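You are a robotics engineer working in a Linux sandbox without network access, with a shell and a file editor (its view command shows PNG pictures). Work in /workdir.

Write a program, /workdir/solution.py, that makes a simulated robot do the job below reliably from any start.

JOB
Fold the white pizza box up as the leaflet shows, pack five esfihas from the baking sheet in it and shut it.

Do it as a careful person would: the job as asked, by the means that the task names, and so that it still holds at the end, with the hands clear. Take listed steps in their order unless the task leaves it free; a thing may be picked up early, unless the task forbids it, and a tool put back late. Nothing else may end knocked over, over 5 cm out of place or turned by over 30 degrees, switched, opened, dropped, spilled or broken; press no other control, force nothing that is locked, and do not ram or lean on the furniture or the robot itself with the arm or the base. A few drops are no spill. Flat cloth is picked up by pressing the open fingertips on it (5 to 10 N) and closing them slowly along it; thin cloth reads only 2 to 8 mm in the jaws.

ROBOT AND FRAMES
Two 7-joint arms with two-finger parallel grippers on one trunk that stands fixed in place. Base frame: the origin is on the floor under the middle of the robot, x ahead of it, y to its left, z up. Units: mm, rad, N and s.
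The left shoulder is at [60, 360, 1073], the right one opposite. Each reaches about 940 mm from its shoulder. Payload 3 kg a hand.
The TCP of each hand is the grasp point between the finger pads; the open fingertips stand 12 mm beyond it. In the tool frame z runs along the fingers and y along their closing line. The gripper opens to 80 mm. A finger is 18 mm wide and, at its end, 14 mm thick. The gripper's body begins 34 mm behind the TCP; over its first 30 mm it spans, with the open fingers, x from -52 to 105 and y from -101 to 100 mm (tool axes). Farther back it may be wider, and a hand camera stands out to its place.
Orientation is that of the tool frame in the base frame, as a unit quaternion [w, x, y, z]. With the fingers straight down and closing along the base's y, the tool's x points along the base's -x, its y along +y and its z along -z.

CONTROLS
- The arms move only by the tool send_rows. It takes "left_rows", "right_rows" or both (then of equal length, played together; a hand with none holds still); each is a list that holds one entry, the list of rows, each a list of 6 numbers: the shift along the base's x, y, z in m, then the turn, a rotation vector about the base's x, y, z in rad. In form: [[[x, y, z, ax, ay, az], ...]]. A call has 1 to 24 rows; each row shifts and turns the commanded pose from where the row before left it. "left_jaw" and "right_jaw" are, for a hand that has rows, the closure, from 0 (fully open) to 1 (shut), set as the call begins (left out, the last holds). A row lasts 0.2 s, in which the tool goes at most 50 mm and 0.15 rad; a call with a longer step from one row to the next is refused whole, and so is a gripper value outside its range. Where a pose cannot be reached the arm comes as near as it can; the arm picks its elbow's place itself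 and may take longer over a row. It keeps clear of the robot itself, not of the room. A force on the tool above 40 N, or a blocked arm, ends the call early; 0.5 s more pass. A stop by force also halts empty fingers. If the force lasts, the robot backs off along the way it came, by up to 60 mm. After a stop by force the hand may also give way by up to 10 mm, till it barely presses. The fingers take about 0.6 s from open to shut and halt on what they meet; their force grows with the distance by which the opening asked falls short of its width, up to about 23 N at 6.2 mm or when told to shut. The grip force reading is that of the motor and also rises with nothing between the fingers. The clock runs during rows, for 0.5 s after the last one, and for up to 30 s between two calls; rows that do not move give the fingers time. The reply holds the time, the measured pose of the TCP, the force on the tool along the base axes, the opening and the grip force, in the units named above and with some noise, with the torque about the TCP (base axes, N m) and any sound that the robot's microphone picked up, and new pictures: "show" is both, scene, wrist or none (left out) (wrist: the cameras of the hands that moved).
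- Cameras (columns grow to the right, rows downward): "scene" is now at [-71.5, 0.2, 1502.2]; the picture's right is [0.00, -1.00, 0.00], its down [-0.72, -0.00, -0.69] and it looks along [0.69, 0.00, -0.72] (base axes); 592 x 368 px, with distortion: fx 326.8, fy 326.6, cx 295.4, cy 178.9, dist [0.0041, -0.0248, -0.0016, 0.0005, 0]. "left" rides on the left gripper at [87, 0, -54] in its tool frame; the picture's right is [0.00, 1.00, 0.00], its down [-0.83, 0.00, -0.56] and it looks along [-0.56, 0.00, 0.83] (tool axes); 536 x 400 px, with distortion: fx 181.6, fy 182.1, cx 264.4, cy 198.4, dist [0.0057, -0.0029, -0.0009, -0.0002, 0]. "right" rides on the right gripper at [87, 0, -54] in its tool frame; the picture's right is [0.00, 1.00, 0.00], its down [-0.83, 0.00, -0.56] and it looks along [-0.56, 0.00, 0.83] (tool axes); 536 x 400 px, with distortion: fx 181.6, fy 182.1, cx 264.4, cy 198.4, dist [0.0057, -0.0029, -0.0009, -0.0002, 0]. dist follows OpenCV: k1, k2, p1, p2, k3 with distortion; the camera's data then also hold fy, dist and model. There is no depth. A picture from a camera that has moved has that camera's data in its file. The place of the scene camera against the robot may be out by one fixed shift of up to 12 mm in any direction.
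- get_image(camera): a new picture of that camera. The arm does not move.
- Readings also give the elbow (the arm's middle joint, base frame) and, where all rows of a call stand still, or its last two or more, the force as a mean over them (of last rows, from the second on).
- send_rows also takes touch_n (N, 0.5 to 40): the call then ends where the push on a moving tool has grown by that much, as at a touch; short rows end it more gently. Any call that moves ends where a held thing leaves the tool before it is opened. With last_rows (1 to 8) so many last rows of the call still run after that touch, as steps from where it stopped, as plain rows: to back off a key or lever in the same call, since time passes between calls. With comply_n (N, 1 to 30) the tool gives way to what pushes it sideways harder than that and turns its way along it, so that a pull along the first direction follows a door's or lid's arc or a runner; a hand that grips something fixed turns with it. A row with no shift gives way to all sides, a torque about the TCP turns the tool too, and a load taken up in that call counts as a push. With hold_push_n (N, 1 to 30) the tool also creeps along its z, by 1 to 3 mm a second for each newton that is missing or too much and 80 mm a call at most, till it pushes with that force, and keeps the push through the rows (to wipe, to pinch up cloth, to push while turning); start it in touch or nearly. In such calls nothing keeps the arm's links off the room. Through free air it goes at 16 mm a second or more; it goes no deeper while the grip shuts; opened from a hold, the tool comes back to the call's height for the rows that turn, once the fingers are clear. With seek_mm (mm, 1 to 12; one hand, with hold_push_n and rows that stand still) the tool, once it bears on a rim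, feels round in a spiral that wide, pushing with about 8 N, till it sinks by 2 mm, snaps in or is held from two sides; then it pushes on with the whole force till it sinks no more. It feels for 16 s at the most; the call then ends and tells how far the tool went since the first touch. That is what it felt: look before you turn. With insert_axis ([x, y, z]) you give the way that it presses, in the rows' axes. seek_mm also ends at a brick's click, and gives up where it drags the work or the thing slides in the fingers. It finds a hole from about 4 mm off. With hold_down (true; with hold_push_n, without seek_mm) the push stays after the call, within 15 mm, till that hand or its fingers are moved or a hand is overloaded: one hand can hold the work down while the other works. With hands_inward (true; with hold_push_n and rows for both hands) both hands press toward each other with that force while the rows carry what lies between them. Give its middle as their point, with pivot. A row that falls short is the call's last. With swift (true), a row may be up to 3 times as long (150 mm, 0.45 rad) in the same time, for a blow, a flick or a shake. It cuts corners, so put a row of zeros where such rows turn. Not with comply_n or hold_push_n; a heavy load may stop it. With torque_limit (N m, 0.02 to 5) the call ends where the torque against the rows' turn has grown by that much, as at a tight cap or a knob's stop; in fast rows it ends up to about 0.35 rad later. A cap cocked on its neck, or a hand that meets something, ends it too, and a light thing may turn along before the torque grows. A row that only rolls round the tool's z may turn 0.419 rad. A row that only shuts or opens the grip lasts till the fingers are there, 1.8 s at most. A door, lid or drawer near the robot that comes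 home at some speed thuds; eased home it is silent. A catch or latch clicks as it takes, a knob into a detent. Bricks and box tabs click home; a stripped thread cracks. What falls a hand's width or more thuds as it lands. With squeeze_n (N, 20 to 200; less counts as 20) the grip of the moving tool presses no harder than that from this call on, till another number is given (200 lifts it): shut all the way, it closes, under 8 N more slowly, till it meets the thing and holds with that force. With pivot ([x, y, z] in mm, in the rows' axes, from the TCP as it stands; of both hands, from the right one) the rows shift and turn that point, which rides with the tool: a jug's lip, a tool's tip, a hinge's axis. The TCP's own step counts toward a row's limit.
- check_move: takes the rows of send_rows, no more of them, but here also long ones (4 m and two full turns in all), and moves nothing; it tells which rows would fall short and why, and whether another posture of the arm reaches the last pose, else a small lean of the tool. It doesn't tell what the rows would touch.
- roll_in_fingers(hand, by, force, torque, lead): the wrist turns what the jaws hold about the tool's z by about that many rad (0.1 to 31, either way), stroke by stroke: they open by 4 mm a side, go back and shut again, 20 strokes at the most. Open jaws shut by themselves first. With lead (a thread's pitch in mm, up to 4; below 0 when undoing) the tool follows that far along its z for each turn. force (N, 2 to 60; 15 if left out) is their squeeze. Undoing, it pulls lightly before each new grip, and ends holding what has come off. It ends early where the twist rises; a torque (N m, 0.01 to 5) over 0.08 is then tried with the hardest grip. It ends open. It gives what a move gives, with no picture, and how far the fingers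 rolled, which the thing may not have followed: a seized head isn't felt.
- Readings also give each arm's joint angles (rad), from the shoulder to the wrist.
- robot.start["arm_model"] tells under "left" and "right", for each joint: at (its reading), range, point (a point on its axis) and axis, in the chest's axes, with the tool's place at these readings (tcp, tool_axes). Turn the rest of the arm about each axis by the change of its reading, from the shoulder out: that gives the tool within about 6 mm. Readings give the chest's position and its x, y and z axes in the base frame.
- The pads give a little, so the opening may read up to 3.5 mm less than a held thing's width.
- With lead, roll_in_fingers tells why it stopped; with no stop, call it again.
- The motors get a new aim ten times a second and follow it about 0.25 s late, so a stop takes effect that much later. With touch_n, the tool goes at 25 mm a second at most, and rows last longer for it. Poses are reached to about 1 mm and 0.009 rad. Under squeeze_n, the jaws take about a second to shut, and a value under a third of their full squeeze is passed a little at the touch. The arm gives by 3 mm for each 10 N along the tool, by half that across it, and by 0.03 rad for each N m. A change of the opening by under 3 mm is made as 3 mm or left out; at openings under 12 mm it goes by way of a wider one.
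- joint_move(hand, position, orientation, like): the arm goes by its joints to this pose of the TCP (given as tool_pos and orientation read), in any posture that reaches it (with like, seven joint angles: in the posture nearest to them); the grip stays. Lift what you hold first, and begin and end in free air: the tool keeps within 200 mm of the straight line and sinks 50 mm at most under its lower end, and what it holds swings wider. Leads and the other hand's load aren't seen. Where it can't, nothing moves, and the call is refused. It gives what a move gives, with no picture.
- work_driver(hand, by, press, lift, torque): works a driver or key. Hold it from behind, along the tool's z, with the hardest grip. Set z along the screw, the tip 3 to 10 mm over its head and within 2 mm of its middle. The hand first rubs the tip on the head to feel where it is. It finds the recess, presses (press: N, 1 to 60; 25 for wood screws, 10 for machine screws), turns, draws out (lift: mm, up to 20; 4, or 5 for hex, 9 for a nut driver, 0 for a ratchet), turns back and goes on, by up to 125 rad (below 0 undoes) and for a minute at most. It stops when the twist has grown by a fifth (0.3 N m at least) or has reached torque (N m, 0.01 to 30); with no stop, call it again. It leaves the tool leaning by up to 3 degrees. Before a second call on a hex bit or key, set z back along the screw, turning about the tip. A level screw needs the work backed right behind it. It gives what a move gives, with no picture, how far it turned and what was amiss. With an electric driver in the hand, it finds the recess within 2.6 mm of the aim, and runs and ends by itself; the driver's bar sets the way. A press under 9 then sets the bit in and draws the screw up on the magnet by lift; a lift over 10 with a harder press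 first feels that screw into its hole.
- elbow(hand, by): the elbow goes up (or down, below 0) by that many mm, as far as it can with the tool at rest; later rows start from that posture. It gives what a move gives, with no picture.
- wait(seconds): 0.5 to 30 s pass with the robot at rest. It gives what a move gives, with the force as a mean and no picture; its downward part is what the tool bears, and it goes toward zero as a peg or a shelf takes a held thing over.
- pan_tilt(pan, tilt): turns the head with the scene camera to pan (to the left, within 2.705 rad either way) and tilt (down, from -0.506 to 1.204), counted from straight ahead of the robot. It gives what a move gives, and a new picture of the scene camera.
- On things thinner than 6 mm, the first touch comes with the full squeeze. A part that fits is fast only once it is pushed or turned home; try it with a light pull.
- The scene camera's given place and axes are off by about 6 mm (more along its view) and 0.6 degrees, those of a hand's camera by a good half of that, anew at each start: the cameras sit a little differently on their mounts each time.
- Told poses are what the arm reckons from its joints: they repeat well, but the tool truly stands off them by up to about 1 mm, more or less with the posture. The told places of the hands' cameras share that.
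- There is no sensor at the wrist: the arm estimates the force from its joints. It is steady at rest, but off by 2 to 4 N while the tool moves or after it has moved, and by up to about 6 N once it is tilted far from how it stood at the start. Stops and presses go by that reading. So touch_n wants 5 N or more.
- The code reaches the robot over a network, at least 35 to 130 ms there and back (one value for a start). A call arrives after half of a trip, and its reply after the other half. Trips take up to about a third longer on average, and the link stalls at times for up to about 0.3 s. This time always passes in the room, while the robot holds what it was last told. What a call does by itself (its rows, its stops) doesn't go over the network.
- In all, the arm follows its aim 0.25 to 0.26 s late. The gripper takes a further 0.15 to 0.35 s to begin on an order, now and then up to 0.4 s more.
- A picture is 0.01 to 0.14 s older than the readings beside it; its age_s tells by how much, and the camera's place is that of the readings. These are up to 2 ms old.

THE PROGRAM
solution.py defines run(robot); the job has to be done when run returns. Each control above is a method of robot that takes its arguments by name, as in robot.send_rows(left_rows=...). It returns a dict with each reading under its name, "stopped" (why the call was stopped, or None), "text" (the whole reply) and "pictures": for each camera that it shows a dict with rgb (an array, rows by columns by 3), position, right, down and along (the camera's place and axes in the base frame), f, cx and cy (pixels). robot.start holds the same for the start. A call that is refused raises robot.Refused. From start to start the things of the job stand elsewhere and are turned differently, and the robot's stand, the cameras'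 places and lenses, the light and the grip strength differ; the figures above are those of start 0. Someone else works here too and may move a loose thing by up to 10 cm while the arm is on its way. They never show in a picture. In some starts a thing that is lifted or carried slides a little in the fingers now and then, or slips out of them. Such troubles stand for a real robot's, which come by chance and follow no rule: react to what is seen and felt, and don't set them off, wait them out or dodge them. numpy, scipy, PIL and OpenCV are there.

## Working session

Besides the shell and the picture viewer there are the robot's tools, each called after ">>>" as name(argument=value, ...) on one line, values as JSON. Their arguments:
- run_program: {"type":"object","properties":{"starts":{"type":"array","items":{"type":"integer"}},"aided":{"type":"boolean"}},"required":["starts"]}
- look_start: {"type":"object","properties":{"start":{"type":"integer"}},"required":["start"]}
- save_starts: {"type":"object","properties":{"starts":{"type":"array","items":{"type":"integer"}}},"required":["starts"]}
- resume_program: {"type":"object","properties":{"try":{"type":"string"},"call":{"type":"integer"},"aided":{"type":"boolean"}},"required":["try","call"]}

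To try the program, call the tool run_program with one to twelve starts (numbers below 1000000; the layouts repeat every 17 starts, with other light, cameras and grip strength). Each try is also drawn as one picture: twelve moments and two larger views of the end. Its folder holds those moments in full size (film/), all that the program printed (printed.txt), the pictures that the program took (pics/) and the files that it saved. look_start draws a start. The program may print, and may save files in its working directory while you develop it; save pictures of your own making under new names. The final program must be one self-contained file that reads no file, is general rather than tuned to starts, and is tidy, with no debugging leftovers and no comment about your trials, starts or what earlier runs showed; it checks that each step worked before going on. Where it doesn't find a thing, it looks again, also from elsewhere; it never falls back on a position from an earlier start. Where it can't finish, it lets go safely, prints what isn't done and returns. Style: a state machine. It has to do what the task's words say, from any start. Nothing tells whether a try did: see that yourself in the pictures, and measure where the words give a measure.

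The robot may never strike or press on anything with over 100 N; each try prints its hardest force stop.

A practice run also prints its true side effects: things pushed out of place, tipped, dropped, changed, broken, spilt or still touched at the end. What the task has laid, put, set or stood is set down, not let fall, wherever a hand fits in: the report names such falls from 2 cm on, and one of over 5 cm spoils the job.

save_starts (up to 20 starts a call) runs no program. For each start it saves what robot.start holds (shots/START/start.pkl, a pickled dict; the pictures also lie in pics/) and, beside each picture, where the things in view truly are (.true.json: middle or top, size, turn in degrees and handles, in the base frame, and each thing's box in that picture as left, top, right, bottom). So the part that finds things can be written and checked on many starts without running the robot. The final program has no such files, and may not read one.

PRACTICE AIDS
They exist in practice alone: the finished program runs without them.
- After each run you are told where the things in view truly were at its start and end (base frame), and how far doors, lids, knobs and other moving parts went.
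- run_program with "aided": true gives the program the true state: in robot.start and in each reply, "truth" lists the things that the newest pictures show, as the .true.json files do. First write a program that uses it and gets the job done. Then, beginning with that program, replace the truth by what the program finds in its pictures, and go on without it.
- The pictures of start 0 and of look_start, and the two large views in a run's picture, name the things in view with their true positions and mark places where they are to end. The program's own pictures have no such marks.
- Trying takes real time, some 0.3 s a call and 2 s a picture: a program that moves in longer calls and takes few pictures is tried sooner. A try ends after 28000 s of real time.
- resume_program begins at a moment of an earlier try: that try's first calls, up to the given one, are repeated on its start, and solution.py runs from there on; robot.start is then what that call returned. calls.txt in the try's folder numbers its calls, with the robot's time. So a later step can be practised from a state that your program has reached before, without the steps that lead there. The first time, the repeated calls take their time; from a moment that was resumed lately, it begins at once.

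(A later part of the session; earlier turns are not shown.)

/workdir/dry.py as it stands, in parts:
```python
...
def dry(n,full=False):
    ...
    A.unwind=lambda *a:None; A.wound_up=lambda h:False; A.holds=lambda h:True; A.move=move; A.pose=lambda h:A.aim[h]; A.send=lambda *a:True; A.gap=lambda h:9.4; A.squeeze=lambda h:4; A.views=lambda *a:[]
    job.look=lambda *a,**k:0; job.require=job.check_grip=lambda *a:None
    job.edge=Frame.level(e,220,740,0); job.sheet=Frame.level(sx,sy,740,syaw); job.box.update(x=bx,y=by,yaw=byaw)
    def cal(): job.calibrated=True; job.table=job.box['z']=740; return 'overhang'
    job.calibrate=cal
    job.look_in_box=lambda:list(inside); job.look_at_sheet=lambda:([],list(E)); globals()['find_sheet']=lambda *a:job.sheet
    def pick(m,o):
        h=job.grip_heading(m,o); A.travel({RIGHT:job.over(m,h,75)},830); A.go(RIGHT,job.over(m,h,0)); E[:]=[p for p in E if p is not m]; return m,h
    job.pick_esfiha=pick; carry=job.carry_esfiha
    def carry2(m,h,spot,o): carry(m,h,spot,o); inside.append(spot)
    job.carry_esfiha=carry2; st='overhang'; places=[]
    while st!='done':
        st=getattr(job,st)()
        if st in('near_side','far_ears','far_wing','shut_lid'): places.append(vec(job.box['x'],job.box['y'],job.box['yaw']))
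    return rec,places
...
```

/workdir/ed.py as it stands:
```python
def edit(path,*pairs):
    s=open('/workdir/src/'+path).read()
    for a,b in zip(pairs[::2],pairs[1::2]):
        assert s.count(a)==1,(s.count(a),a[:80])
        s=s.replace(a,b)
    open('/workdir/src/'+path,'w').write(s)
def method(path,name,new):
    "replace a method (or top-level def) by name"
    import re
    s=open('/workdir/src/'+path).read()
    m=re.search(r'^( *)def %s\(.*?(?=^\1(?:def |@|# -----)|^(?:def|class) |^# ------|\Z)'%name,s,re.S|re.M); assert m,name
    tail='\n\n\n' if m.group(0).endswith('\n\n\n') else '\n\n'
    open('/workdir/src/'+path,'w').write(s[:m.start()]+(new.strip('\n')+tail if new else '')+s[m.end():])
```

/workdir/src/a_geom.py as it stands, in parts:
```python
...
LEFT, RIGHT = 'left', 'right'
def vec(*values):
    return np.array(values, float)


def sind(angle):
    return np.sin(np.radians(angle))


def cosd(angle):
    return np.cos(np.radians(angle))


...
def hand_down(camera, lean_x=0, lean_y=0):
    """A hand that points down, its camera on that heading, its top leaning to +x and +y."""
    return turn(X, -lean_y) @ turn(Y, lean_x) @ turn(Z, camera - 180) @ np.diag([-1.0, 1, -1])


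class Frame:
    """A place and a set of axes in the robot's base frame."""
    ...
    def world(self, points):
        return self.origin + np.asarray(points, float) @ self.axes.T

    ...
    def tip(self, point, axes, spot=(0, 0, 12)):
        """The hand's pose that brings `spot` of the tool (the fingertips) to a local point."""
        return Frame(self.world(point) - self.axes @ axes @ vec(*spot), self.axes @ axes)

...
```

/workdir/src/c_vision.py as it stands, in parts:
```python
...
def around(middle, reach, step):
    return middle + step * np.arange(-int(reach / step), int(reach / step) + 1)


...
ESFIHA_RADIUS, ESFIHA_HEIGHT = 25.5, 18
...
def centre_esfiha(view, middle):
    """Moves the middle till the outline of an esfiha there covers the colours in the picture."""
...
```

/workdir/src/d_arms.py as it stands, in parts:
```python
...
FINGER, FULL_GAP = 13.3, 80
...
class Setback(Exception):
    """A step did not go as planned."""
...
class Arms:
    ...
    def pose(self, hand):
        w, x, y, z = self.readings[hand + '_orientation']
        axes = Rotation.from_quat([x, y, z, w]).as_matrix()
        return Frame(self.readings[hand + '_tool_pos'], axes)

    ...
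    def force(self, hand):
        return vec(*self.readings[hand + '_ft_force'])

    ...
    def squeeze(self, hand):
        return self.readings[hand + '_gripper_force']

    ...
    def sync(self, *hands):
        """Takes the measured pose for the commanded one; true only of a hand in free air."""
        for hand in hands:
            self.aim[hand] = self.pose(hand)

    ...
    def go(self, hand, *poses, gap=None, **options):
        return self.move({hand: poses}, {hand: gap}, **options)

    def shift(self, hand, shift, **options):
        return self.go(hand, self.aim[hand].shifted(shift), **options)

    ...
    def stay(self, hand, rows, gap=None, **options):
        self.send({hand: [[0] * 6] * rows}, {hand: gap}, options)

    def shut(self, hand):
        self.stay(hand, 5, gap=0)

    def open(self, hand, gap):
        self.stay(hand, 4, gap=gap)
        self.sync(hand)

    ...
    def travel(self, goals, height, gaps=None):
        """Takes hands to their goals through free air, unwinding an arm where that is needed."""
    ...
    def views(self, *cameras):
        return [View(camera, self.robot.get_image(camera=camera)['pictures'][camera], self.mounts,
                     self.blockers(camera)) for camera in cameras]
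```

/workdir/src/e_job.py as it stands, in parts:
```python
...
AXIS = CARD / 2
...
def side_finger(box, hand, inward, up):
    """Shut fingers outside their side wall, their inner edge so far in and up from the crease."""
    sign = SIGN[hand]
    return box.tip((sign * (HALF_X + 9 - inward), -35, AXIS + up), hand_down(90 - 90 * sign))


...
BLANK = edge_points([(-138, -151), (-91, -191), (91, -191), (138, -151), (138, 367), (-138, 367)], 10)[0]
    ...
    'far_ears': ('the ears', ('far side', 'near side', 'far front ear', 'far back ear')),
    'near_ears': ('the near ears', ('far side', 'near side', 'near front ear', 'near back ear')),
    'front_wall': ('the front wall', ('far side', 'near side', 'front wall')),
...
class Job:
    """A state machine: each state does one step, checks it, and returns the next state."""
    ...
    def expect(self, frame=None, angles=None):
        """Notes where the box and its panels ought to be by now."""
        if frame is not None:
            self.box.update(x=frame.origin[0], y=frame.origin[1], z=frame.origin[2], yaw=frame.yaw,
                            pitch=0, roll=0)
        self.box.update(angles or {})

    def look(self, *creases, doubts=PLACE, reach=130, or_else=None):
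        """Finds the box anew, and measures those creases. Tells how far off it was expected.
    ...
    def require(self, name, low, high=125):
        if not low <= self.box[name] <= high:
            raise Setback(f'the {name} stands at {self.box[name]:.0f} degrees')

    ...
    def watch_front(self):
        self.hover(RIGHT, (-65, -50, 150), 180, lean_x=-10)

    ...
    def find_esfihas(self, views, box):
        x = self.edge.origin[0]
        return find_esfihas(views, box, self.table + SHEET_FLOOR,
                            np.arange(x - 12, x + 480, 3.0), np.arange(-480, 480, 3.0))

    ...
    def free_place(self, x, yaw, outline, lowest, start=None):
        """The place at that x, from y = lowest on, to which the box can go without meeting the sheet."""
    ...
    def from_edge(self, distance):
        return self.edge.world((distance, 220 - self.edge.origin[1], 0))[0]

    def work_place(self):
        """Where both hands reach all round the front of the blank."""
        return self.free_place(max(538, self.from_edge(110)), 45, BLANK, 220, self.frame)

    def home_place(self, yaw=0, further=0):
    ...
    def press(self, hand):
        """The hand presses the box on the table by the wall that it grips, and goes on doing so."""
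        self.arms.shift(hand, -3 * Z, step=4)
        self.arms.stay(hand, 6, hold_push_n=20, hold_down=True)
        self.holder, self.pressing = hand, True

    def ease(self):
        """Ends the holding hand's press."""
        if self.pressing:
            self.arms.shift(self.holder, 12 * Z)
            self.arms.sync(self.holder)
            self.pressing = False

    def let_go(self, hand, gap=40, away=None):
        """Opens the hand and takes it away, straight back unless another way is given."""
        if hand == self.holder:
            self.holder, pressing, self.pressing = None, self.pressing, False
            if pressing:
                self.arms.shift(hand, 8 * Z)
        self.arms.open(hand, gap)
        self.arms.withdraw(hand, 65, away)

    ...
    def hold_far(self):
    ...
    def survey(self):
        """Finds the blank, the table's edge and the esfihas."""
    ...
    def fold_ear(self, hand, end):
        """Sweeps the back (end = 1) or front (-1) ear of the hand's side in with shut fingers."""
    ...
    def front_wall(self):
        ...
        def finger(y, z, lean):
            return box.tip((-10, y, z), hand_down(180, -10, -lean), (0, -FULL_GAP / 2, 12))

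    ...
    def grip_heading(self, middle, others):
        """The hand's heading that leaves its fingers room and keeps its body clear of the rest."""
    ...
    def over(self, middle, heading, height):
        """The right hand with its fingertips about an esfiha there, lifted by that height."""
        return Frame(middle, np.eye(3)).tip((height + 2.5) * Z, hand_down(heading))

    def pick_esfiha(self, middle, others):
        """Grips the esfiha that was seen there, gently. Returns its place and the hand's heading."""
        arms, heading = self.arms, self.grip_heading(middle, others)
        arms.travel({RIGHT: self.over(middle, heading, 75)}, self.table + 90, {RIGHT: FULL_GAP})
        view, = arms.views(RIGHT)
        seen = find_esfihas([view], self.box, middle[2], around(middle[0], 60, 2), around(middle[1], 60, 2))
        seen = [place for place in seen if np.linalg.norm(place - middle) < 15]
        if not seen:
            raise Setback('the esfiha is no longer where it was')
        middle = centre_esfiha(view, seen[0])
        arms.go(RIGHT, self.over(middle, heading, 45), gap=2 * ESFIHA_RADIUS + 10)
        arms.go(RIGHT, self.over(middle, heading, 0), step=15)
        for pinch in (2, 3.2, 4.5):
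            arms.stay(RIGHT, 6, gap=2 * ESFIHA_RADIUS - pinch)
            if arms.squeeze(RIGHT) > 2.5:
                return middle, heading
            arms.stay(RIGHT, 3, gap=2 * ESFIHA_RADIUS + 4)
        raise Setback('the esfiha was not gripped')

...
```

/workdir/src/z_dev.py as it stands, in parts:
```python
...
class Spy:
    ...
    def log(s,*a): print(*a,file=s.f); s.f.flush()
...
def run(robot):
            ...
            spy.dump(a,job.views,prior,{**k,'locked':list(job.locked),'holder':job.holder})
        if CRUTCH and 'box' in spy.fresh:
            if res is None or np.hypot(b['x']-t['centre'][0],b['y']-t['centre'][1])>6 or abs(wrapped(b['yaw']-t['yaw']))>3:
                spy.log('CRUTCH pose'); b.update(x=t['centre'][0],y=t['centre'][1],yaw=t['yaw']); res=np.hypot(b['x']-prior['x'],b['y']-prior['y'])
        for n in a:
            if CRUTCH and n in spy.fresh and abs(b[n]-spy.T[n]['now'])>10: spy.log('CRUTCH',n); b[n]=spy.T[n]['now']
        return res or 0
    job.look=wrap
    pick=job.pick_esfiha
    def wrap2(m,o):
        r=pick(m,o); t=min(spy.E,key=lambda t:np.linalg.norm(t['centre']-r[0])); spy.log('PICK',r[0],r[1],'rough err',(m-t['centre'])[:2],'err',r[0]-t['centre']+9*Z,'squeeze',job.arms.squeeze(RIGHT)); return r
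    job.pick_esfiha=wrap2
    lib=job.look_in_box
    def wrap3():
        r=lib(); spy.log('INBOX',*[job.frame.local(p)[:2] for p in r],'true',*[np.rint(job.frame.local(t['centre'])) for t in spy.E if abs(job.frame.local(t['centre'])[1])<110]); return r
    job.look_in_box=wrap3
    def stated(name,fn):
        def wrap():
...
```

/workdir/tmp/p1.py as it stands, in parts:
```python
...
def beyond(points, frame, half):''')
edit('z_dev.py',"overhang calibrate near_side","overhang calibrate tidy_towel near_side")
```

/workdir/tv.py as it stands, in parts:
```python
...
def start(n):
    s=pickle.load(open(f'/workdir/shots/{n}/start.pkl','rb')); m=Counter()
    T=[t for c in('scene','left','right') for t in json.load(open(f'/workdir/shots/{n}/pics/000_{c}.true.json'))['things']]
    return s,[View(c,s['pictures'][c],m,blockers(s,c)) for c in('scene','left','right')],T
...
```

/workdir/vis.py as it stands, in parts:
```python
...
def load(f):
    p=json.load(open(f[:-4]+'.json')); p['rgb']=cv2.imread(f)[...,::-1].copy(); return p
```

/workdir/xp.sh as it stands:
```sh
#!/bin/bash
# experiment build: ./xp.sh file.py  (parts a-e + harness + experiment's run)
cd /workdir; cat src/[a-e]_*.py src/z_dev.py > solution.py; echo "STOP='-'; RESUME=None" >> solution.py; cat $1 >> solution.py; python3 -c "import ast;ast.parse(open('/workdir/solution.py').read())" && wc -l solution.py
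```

View /workdir/tmp/m.png

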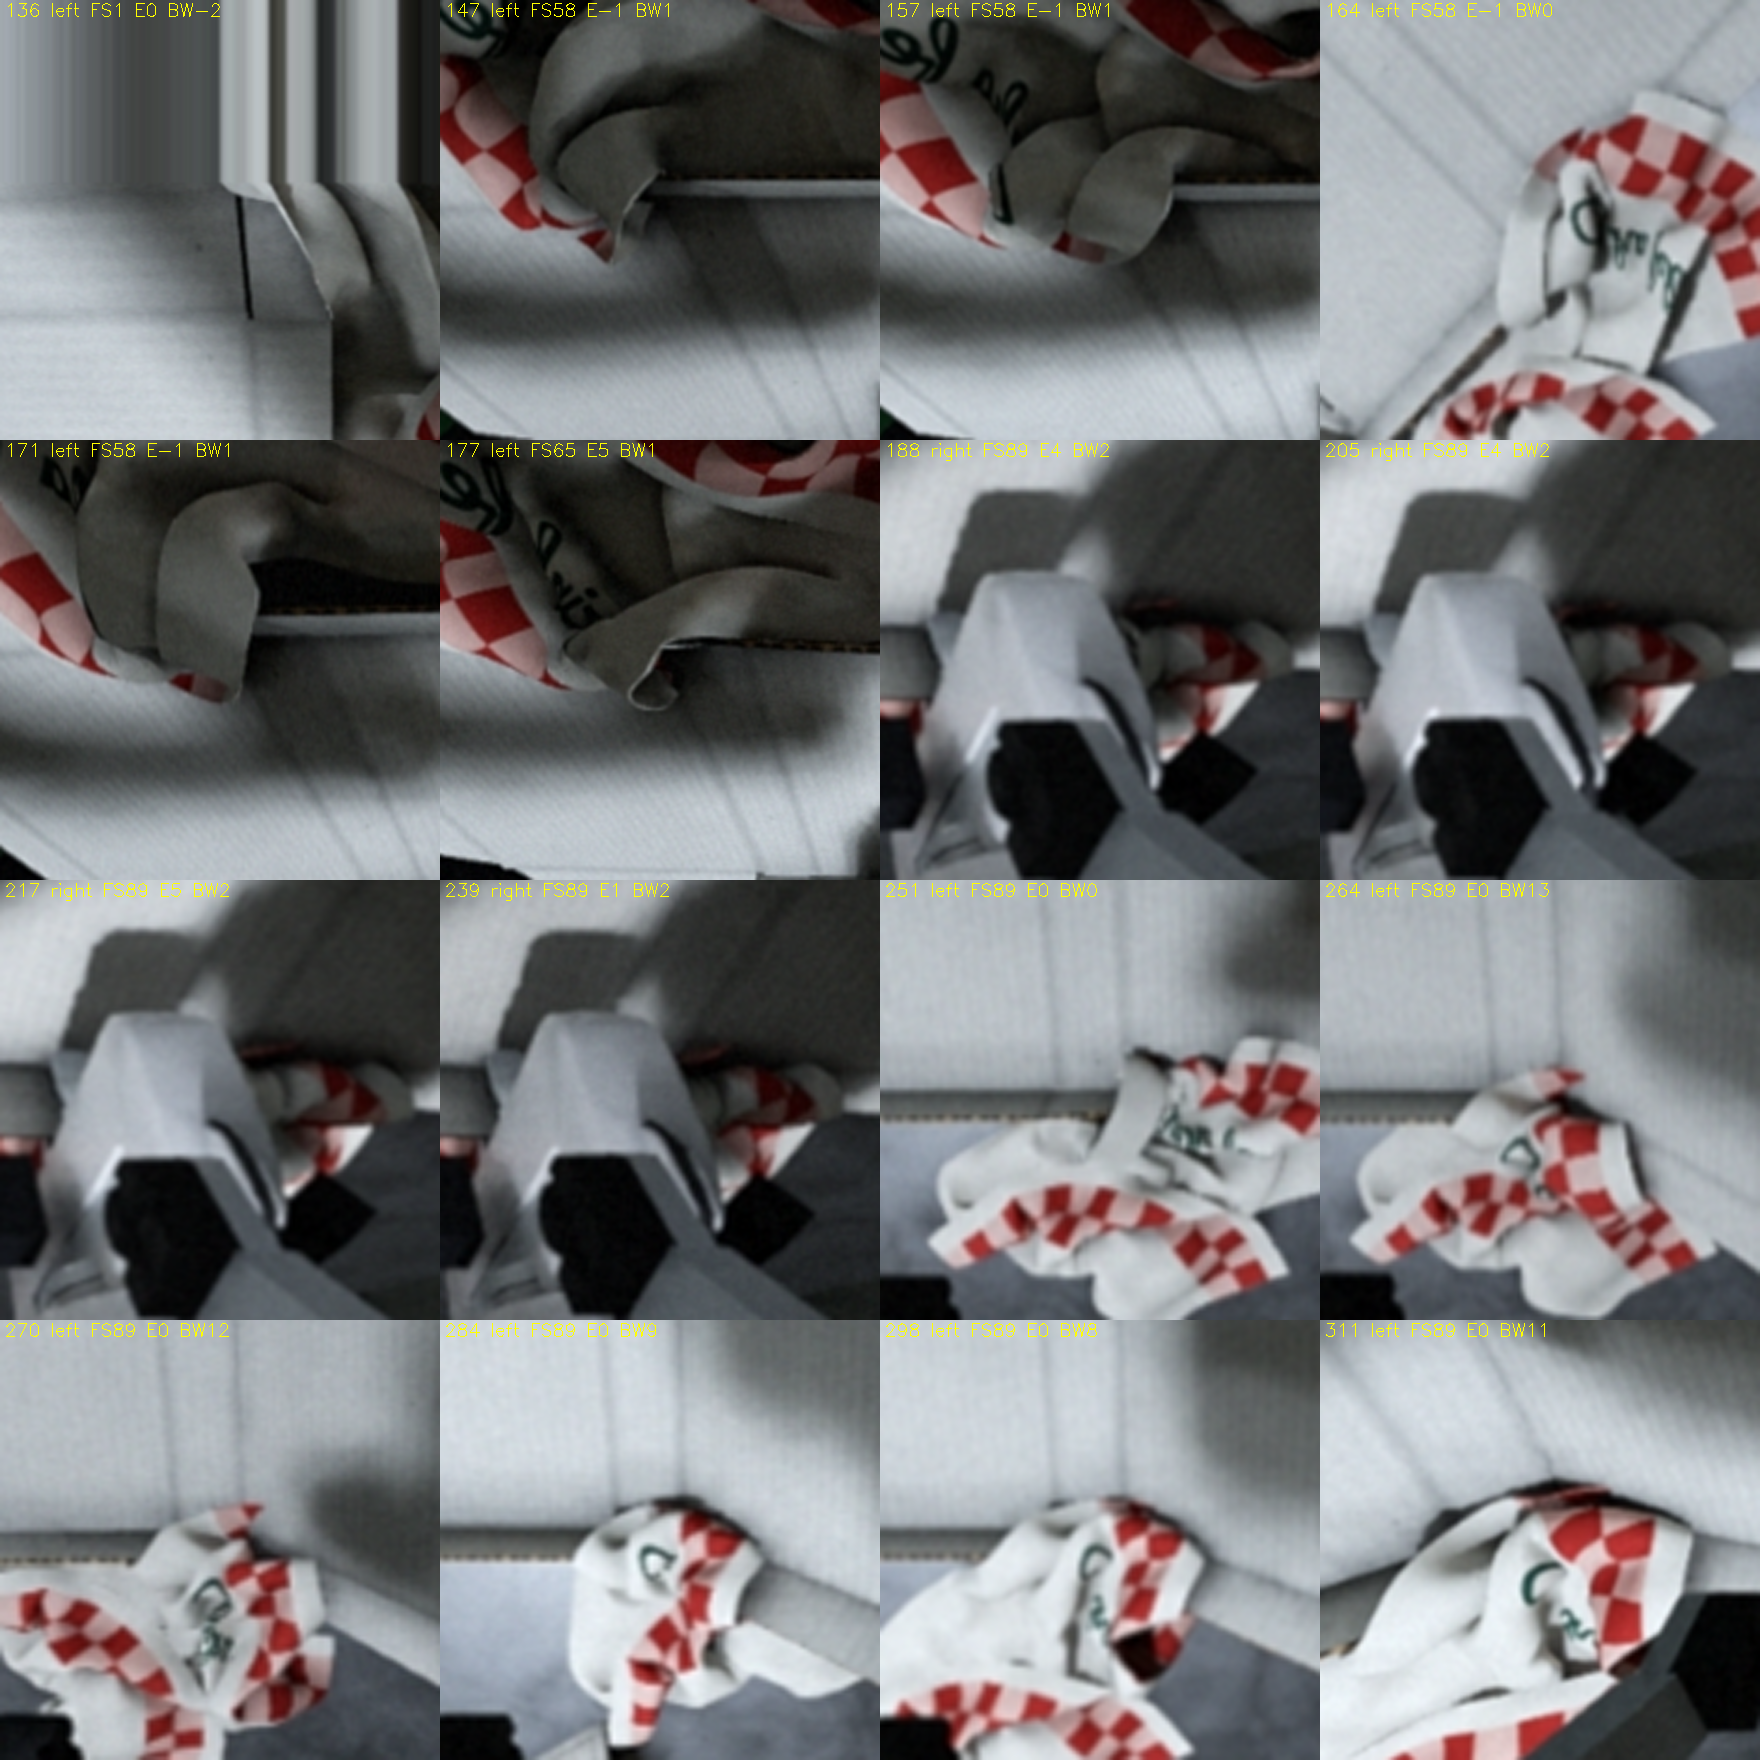

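```bash
cd /workdir; cp -r src src_ctx10; cat ed.py; python3 - <<'P'
from ed import *
f='src/e_job.py'
edit(f,'''        return self.free_place(max(538, self.from_edge(110)), 45, BLANK, 220, self.frame)
''','''        square, aslant = (self.free_place(max(538, self.from_edge(110)), yaw, BLANK, 220, self.frame)
                          for yaw in (38, 45))
        return aslant if aslant.origin[1] < 240 else square
''')
edit(f,'''    def ease(self):
        """Ends the holding hand's press."""
        if self.pressing:
            self.arms.shift(self.holder, 12 * Z)
            self.arms.sync(self.holder)
            self.pressing = False
''','''    def ease(self, lift=12):
        """Ends the holding hand's press, in which it has crept down by an unknown way."""
        if self.pressing:
            self.pressing = False
            with suppress(Shortfall):
                self.arms.shift(self.holder, lift * Z)
            self.arms.sync(self.holder)
''')
edit(f,'''            self.holder, pressing, self.pressing = None, self.pressing, False
            if pressing:
                self.arms.shift(hand, 8 * Z)
''','''            self.ease(8)
            self.holder = None
''')
method(f,'near_ears','''    def push_near_side_over(self):
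        """Bends the near side far in with shut fingers, so that it stands up by itself."""
        arms, box = self.arms, self.frame

        def finger(angle):
            return side_finger(box, RIGHT, -33 * cosd(angle) - AXIS * sind(angle),
                               33 * sind(angle) - AXIS * cosd(angle))

        arms.go(RIGHT, side_finger(box, RIGHT, -40, 75), side_finger(box, RIGHT, -40, 22), gap=0)
        arms.sync(RIGHT)
        unloaded = arms.force(RIGHT)[2]
        arms.go(RIGHT, side_finger(box, RIGHT, -26, 22), side_finger(box, RIGHT, -12, 28),
                *[finger(angle) for angle in (90, 105, 120, 135, 142)], step=10)
        for _ in range(4):
            push = arms.force(RIGHT)[2] - unloaded
            if push > 13:
                break
            arms.shift(RIGHT, -Z * min(3.5, (17 - push) / 2.8))
        arms.go(RIGHT, finger(115), finger(95), side_finger(box, RIGHT, -18, 36),
                side_finger(box, RIGHT, -18, 80), step=20)
        self.expect(angles={'near side': 75})

    def near_ears(self):
        """Step 3, second half."""
        arms = self.arms
        self.hold_far()
        self.watch_front()
        self.look('near side')
        if self.box['near side'] < 70:
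            self.push_near_side_over()
            self.watch_front()
            self.look('near side')
            self.require('near side', 62)
        arms.go(RIGHT, side_finger(self.frame, RIGHT, -30, 85), gap=0)
        for end in (1, -1):
            self.fold_ear(RIGHT, end)
        arms.go(RIGHT, *[side_finger(self.frame, RIGHT, inward, up) for inward, up in
                         ((-32, 80), (-32, 26), (-1, 28), (-25, 28), (-25, 80))], step=20)
        self.watch_front()
        self.look('near side', 'near front ear', 'near back ear')
        self.require('near side', 60)
        self.require('near front ear', 65)
        self.require('near back ear', 65)
        return 'front_wall'
''')
edit(f,"box.tip((-10, y, z), hand_down(180, -10, -lean)","box.tip((-20, y, z), hand_down(180, -10, -lean)")
method(f,'pick_esfiha','''    def sight_esfiha(self, middle):
        """Where exactly the esfiha below the right hand lies."""
        view, = self.arms.views(RIGHT)
        seen = find_esfihas([view], self.box, middle[2],
                            around(middle[0], 60, 2), around(middle[1], 60, 2))
        seen = [place for place in seen if np.linalg.norm(place - middle) < 15]
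        if not seen:
            raise Setback('the esfiha is no longer where it was')
        return centre_esfiha(view, seen[0])

    def pick_esfiha(self, middle, others):
        """Grips the esfiha that was seen there, gently. Returns its place and the hand's heading."""
        arms, heading = self.arms, self.grip_heading(middle, others)
        arms.travel({RIGHT: self.over(middle, heading, 75)}, self.table + 90, {RIGHT: FULL_GAP})
        middle = self.sight_esfiha(middle)
        arms.go(RIGHT, self.over(middle, heading, 45), self.over(middle, heading, 19),
                gap=2 * ESFIHA_RADIUS + 10, step=15)
        if np.linalg.norm(self.sight_esfiha(middle) - middle) > 4:
            raise Setback('the esfiha has moved')
        if not arms.go(RIGHT, self.over(middle, heading, 0), step=2.5, touch_n=6):
            raise Setback('a finger has met something beside the esfiha')
        for pinch in (2, 3.2, 4.5):
            arms.stay(RIGHT, 6, gap=2 * ESFIHA_RADIUS - pinch)
            if arms.squeeze(RIGHT) > 2.5:
                return middle, heading
            arms.stay(RIGHT, 3, gap=2 * ESFIHA_RADIUS + 4)
        raise Setback('the esfiha was not gripped')
''')
P
python3 dry.py; grep -n "def near_ears" -A3 src/e_job.py
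```

```text
def edit(path,*pairs):
    s=open('/workdir/src/'+path).read()
    for a,b in zip(pairs[::2],pairs[1::2]):
        assert s.count(a)==1,(s.count(a),a[:80])
        s=s.replace(a,b)
    open('/workdir/src/'+path,'w').write(s)
def method(path,name,new):
    "replace a method (or top-level def) by name"
    import re
    s=open('/workdir/src/'+path).read()
    m=re.search(r'^( *)def %s\(.*?(?=^\1(?:def |@|# -----)|^(?:def|class) |^# ------|\Z)'%name,s,re.S|re.M); assert m,name
    tail='\n\n\n' if m.group(0).endswith('\n\n\n') else '\n\n'
    open('/workdir/src/'+path,'w').write(s[:m.start()]+(new.strip('\n')+tail if new else '')+s[m.end():])
0 [548. 220.   0.] [568. 220.  45.] [583. 200.   0.] [566. 150.   0.]
1 [498. 220.   0.] [538. 240.  45.] [560. 200.   0.] [516. 150.   0.]
2 [548. 220.   0.] [568. 220.  45.] [583. 200.   0.] [566. 150.   0.]
3 [498. 275.   0.] [538. 295.  45.] [560. 245.   0.] [516. 195.   0.]
4 [498. 220.   0.] [538. 220.  45.] [560. 200.   0.] [516. 150.   0.]
5 [548. 255.   0.] [568. 250.  45.] [583. 200.   0.] [566. 160.   0.]
6 [548. 220.   0.] [568. 220.  45.] [583. 200.   0.] [566. 150.   0.]
7 [548. 250.   0.] [568. 265.  45.] [583. 200.   0.] [566. 165.   0.]
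8 [548. 220.   0.] [568. 230.  45.] [583. 200.   0.] [566. 150.   0.]
9 [498. 220.   0.] [538. 220.  45.] [560. 200.   0.] [516. 150.   0.]
10 [548. 220.   0.] [568. 220.  45.] [583. 200.   0.] [566. 150.   0.]
11 [548. 220.   0.] [568. 220.  45.] [583. 200.   0.] [566. 150.   0.]
12 [548. 220.   0.] [568. 220.  45.] [583. 200.   0.] [566. 150.   0.]
13 [498. 220.   0.] [538. 220.  45.] [560. 200.   0.] [516. 150.   0.]
14 [548. 220.   0.] [568. 220.  45.] [583. 200.   0.] [566. 150.   0.]
15 [498. 255.   0.] [538. 245.  45.] [560. 200.   0.] [516. 165.   0.]
16 [498. 220.   0.] [538. 220.  45.] [560. 200.   0.] [516. 150.   0.]
near_side:481 r 5:11
pack:973>carry_esfiha:919 r 5:7 7:3
front_wall:644 r 7:9
pack:973 r 7:11
pack:973>carry_esfiha:915 r 7:9
pack:973>carry_esfiha:921 r 7:11
585:    def near_ears(self):
586-        """Step 3, second half. The near side is first bent further, so that it stands up by itself."""
587-        arms = self.arms
588-        self.hold_far()Traceback (most recent call last):
  File "<stdin>", line 3, in <module>
  File "/workdir/ed.py", line 2, in edit
    s=open('/workdir/src/'+path).read()
      ~~~~^^^^^^^^^^^^^^^^^^^^^^
FileNotFoundError: [Errno 2] No such file or directory: '/workdir/src/src/e_job.py'
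```

>>> save_starts(starts=[137])

```text
shots/137: start.pkl, pics/000_scene.true.json, pics/000_right.true.json, pics/000_left.true.json
```

```bash
cd /workdir; python3 - <<'P'
from ed import *
f='e_job.py'
edit(f,'''        return self.free_place(max(538, self.from_edge(110)), 45, BLANK, 220, self.frame)
''','''        x = max(538, self.from_edge(110))
        place = self.free_place(x, 45, BLANK, 220, self.frame)
        return place if place.origin[1] < 242 else self.free_place(x, 39, BLANK, 220, self.frame)
''')
edit(f,'''    def ease(self):
        """Ends the holding hand's press."""
        if self.pressing:
            self.arms.shift(self.holder, 12 * Z)
            self.arms.sync(self.holder)
            self.pressing = False
''','''    def ease(self, lift=12):
        """Ends the holding hand's press, in which it has crept down by an unknown way."""
        if self.pressing:
            self.pressing = False
            with suppress(Shortfall):
                self.arms.shift(self.holder, lift * Z)
            self.arms.sync(self.holder)
''')
edit(f,'''            self.holder, pressing, self.pressing = None, self.pressing, False
            if pressing:
                self.arms.shift(hand, 8 * Z)
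''','''            self.ease(8)
            self.holder = None
''')
method(f,'near_ears','''    def push_near_side_over(self):
        """Bends the near side far in with shut fingers, so that it stands up by itself."""
        arms, box = self.arms, self.frame

        def finger(angle):
            return side_finger(box, RIGHT, -33 * cosd(angle) - AXIS * sind(angle),
                               33 * sind(angle) - AXIS * cosd(angle))

        arms.go(RIGHT, side_finger(box, RIGHT, -40, 75), side_finger(box, RIGHT, -40, 22), gap=0)
        arms.sync(RIGHT)
        unloaded = arms.force(RIGHT)[2]
        arms.go(RIGHT, side_finger(box, RIGHT, -26, 22), side_finger(box, RIGHT, -12, 28),
                *[finger(angle) for angle in (90, 105, 120, 135, 142)], step=10)
        for _ in range(4):
            push = arms.force(RIGHT)[2] - unloaded
            if push > 13:
                break
            arms.shift(RIGHT, -Z * min(3.5, (17 - push) / 2.8))
        arms.go(RIGHT, finger(115), finger(95), side_finger(box, RIGHT, -18, 36),
                side_finger(box, RIGHT, -18, 80), step=20)
        self.expect(angles={'near side': 75})

    def near_ears(self):
        """Step 3, second half."""
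        arms = self.arms
        self.hold_far()
        self.watch_front()
        self.look('near side')
        if self.box['near side'] < 70:
            self.push_near_side_over()
            self.watch_front()
            self.look('near side')
            self.require('near side', 62)
        arms.go(RIGHT, side_finger(self.frame, RIGHT, -30, 85), gap=0)
        for end in (1, -1):
            self.fold_ear(RIGHT, end)
        arms.go(RIGHT, *[side_finger(self.frame, RIGHT, inward, up) for inward, up in
                         ((-32, 80), (-32, 26), (-1, 28), (-25, 28), (-25, 80))], step=20)
        self.watch_front()
        self.look('near side', 'near front ear', 'near back ear')
        self.require('near side', 60)
        self.require('near front ear', 65)
        self.require('near back ear', 65)
        return 'front_wall'
''')
edit(f,"box.tip((-10, y, z), hand_down(180, -10, -lean)","box.tip((-20, y, z), hand_down(180, -10, -lean)")
edit(f,'''        arms.go(RIGHT, self.over(middle, heading, 45), gap=2 * ESFIHA_RADIUS + 10)
        arms.go(RIGHT, self.over(middle, heading, 0), step=15)
''','''        arms.go(RIGHT, self.over(middle, heading, 19), gap=2 * ESFIHA_RADIUS + 10, step=15)
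        if np.linalg.norm(centre_esfiha(*arms.views(RIGHT), middle) - middle) > 4:
            raise Setback('the esfiha has moved')
        if not arms.go(RIGHT, self.over(middle, heading, 0), step=2.5, touch_n=6):
            raise Setback('a finger has met something beside the esfiha')
''')
edit('z_dev.py',"""    pick=job.pick_esfiha
""","""    ce=centre_esfiha
    def ce2(v,m):
        r=ce(v,m); spy.log('   centre',r-m); return r
    globals()['centre_esfiha']=ce2
    pick=job.pick_esfiha
""")
P
python3 dry.py | tail -22; python3 -c "
import pickle;print(pickle.load(open('/workdir/shots/137/start.pkl','rb'))['pictures']['scene']['f'])"; grep -h '"f' runs/077_start120/pics/000_scene.json | head -3; cat runs/077_start120/pics/000_scene.json | head -c 400; cat runs/077_start120/log.txt | cut -c1-200; cat runs/077_start120/printed.txt
```

```text
1 [498. 220.   0.] [538. 240.  45.] [560. 200.   0.] [516. 150.   0.]
2 [548. 220.   0.] [568. 220.  45.] [583. 200.   0.] [566. 150.   0.]
3 [498. 275.   0.] [538. 295.  39.] [560. 245.   0.] [516. 195.   0.]
4 [498. 220.   0.] [538. 220.  45.] [560. 200.   0.] [516. 150.   0.]
5 [548. 255.   0.] [568. 240.  39.] [583. 200.   0.] [566. 160.   0.]
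6 [548. 220.   0.] [568. 220.  45.] [583. 200.   0.] [566. 150.   0.]
7 [548. 250.   0.] [568. 260.  39.] [583. 200.   0.] [566. 165.   0.]
8 [548. 220.   0.] [568. 230.  45.] [583. 200.   0.] [566. 150.   0.]
9 [498. 220.   0.] [538. 220.  45.] [560. 200.   0.] [516. 150.   0.]
10 [548. 220.   0.] [568. 220.  45.] [583. 200.   0.] [566. 150.   0.]
11 [548. 220.   0.] [568. 220.  45.] [583. 200.   0.] [566. 150.   0.]
12 [548. 220.   0.] [568. 220.  45.] [583. 200.   0.] [566. 150.   0.]
13 [498. 220.   0.] [538. 220.  45.] [560. 200.   0.] [516. 150.   0.]
14 [548. 220.   0.] [568. 220.  45.] [583. 200.   0.] [566. 150.   0.]
15 [498. 255.   0.] [538. 250.  39.] [560. 200.   0.] [516. 165.   0.]
16 [498. 220.   0.] [538. 220.  45.] [560. 200.   0.] [516. 150.   0.]
near_side:483 r 5:11
far_ears:580>fold_ear:569 l 5:9 7:10
pack:984>carry_esfiha:930 r 5:7 7:3
pack:984 r 7:11
pack:984>carry_esfiha:926 r 7:9
pack:984>carry_esfiha:932 r 7:11
265.3
{"position": [-72.0, 4.2, 1501.5], "right": [0.0449, -0.999, 0.0], "down": [-0.7285, -0.0327, -0.6842], "along": [0.6835, 0.0307, -0.7293], "f": 274.6, "cx": 295.4, "cy": 178.9, "fy": 274.4, "dist": [0.0041, -0.0248, -0.0016, 0.0005, 0], "model": "radial", "age_s": 0.03}
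{"position": [-72.0, 4.2, 1501.5], "right": [0.0449, -0.999, 0.0], "down": [-0.7285, -0.0327, -0.6842], "along": [0.6835, 0.0307, -0.7293], "f": 274.6, "cx": 295.4, "cy": 178.9, "fy": 274.4, "dist": [0.0041, -0.0248, -0.0016, 0.0005, 0], "model": "radial", "age_s": 0.03}  1 view_table:1029 L[-103  101  308] F[-1 -2  1] g80.1/0 R[-103 -320  308] F[ 0 -1  0] g80.1/0 | box 642 258 746 y-32 t2 baking sheet 584 -151 745 y-135 t0  
  6  L[139 105 137] F[ 1 -1  0] g80.1/0 |   
  7  L[191 129  75] F[1 0 1] g80.1/0 |   
  9  L[114 215  75] F[ 0 -2  2] g80.1/0 |   
  11  L[ 50 130  85] F[-1 -3  3] g80.1/0 |   
  13  R[113 -69  50] F[0 0 0] g0.0/31 |   
  14  R[112 -70  11] F[ 2  0 -1] g0.0/31 |   
  15  R[113 -64   4] F[ 0 -8 20] g0.0/31 | BW=2 box 645 261 742 y-31 t0  
  16  L[-112   98  268] F[ 0 -1  2] g80.1/0 | box 649 263 742 y-33 t0  
  18  L[164 151 145] F[-1 -1  2] g70.0/0 | box 651 264 742 y-33 t0  
  19  L[177 152  93] F[ 0 -1  4] g70.0/0 |   
  20  L[175 153  14] F[ 0 -1  4] g70.0/0 | box 654 265 742 y-35 t0  
  21  L[176 153  15] F[ 0 -2  7] g6.3/22 |   
  22  L[175 153  44] F[-2  1  1] g5.9/20 |   
  24  L[155 202  44] F[ 0 -2  0] g5.9/21 |   
  26  L[140 247  41] F[ -1 -14  -1] g6.6/24 | FW=3 FFE=3 LID=-4 box 661 269 746 y-37 t2  
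  28  L[138 280  39] F[ -1 -28  -2] g7.0/25 | box 667 275 747 y-38 t3  
  30  L[182 146  30] F[-1 -2  2] g4.9/40 | BW=5 box 666 274 744 y-38 t1  
  32  L[182 145  29] F[ 0 -1  1] g70.0/0 |   
  33  L[164 135 129] F[-2 -4  2] g70.0/0 |   
  34  L[183 128 102] F[ 1 -1  2] g80.1/0 |   
  36  R[110 -76  65] F[0 1 0] g0.0/30 | BW=2 box 666 272 746 y-39 t2  
late False towel [867.7 283.9 770. ] [866.1 294.1 770. ] [170.9 149.4  30. ]
149 2; 199 2; 249 14; 289 28; home F [-1.5 -1.2  1.6]
the right hand fell short of its aim
```

```bash
cd /workdir; cat > tmp/x6.py <<'P'
run0=run
def run(robot):
    b=[t for t in robot.start['truth'] if t['name']=='white pizza box'][0]['centre']
    if np.hypot(b[0]-642,b[1]-258)>8: return run0(robot)
    f0=robot.start['pictures']['scene']['f']; V=min((313.9,'A'),(274.6,'B'),(265.3,'C'),key=lambda a:abs(a[0]-f0))[1]
    spy=Spy(robot); job=spy.job=Job(spy); arms=job.arms; job.survey()
    def truthbox():
        t=spy.T['box']; job.box.update(x=t['centre'][0],y=t['centre'][1],yaw=t['yaw']); return job.frame
    def pressdown(h,pose,F):
        arms.go(h,pose(14),step=15); arms.sync(h); f=arms.force(h)[2]; z=4
        for _ in range(5):
            arms.go(h,pose(z),step=4); m=F-(arms.force(h)[2]-f)
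            if m<3: break
            z-=min(m/3,4)
    try:
        arms.views('scene'); box=truthbox()
        f=lambda z:box.tip((40,-165,z),hand_down(270))
        arms.travel({RIGHT:f(50)},850,{RIGHT:80}); pressdown(RIGHT,f,28); box=truthbox()
        at=lambda x,y,z:Frame(box.world((x,y,0)),np.eye(3)).tip(z*Z,hand_down(0,-12))
        if V=='C':
            for p in ((88,150),(115,130),(108,180),(80,190)):
                arms.travel({LEFT:at(*p,70)},820,{LEFT:0}); pressdown(LEFT,lambda z:at(*p,z),28); arms.stay(LEFT,10); arms.go(LEFT,at(*p,70)); arms.views('scene')
            arms.go(LEFT,at(105,165,70),gap=80); arms.views(LEFT)
        arms.travel({LEFT:at(108,165,80)},830,{LEFT:60}); arms.views(LEFT); arms.go(LEFT,at(108,165,12),step=15); arms.shut(LEFT); P0=vec(108,165,25); arms.go(LEFT,at(*P0),step=6)
        ways={'A':((100,30,25),(190,60,25),(230,150,25),(10,100,40),(90,160,130)),'B':((90,160,150),(-30,160,60),(20,60,40),(100,30,25),(230,130,25)),'C':((230,165,25),(170,50,25),(90,160,130))}[V]
        for w in ways:
            d=vec(*w)-P0; n=int(np.linalg.norm(d)/18); print('\n',V,w,end=': '); arms.sync(LEFT); F0=arms.force(LEFT)
            for i in range(1,n+1):
                with suppress(Shortfall): arms.go(LEFT,at(*(P0+d*i/n)),step=5)
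                F=np.linalg.norm(arms.force(LEFT)-F0); print('%.0f'%F,end=' ')
                if F>13: break
            arms.stay(LEFT,15); print('> %.0f'%np.linalg.norm(arms.force(LEFT)-F0),end=''); arms.views(LEFT,'scene')
            if F<5 and i==n and np.linalg.norm(d)>110: print(' FREE?',end='')
            arms.go(LEFT,at(*P0),step=15)
        arms.open(LEFT,70); arms.shift(LEFT,vec(-20,0,100),step=25); arms.views(LEFT); arms.shift(RIGHT,80*Z); arms.views('scene')
    except Setback as e: print(e)
P
./xp.sh tmp/x6.py
```

```text
1982 solution.py
```

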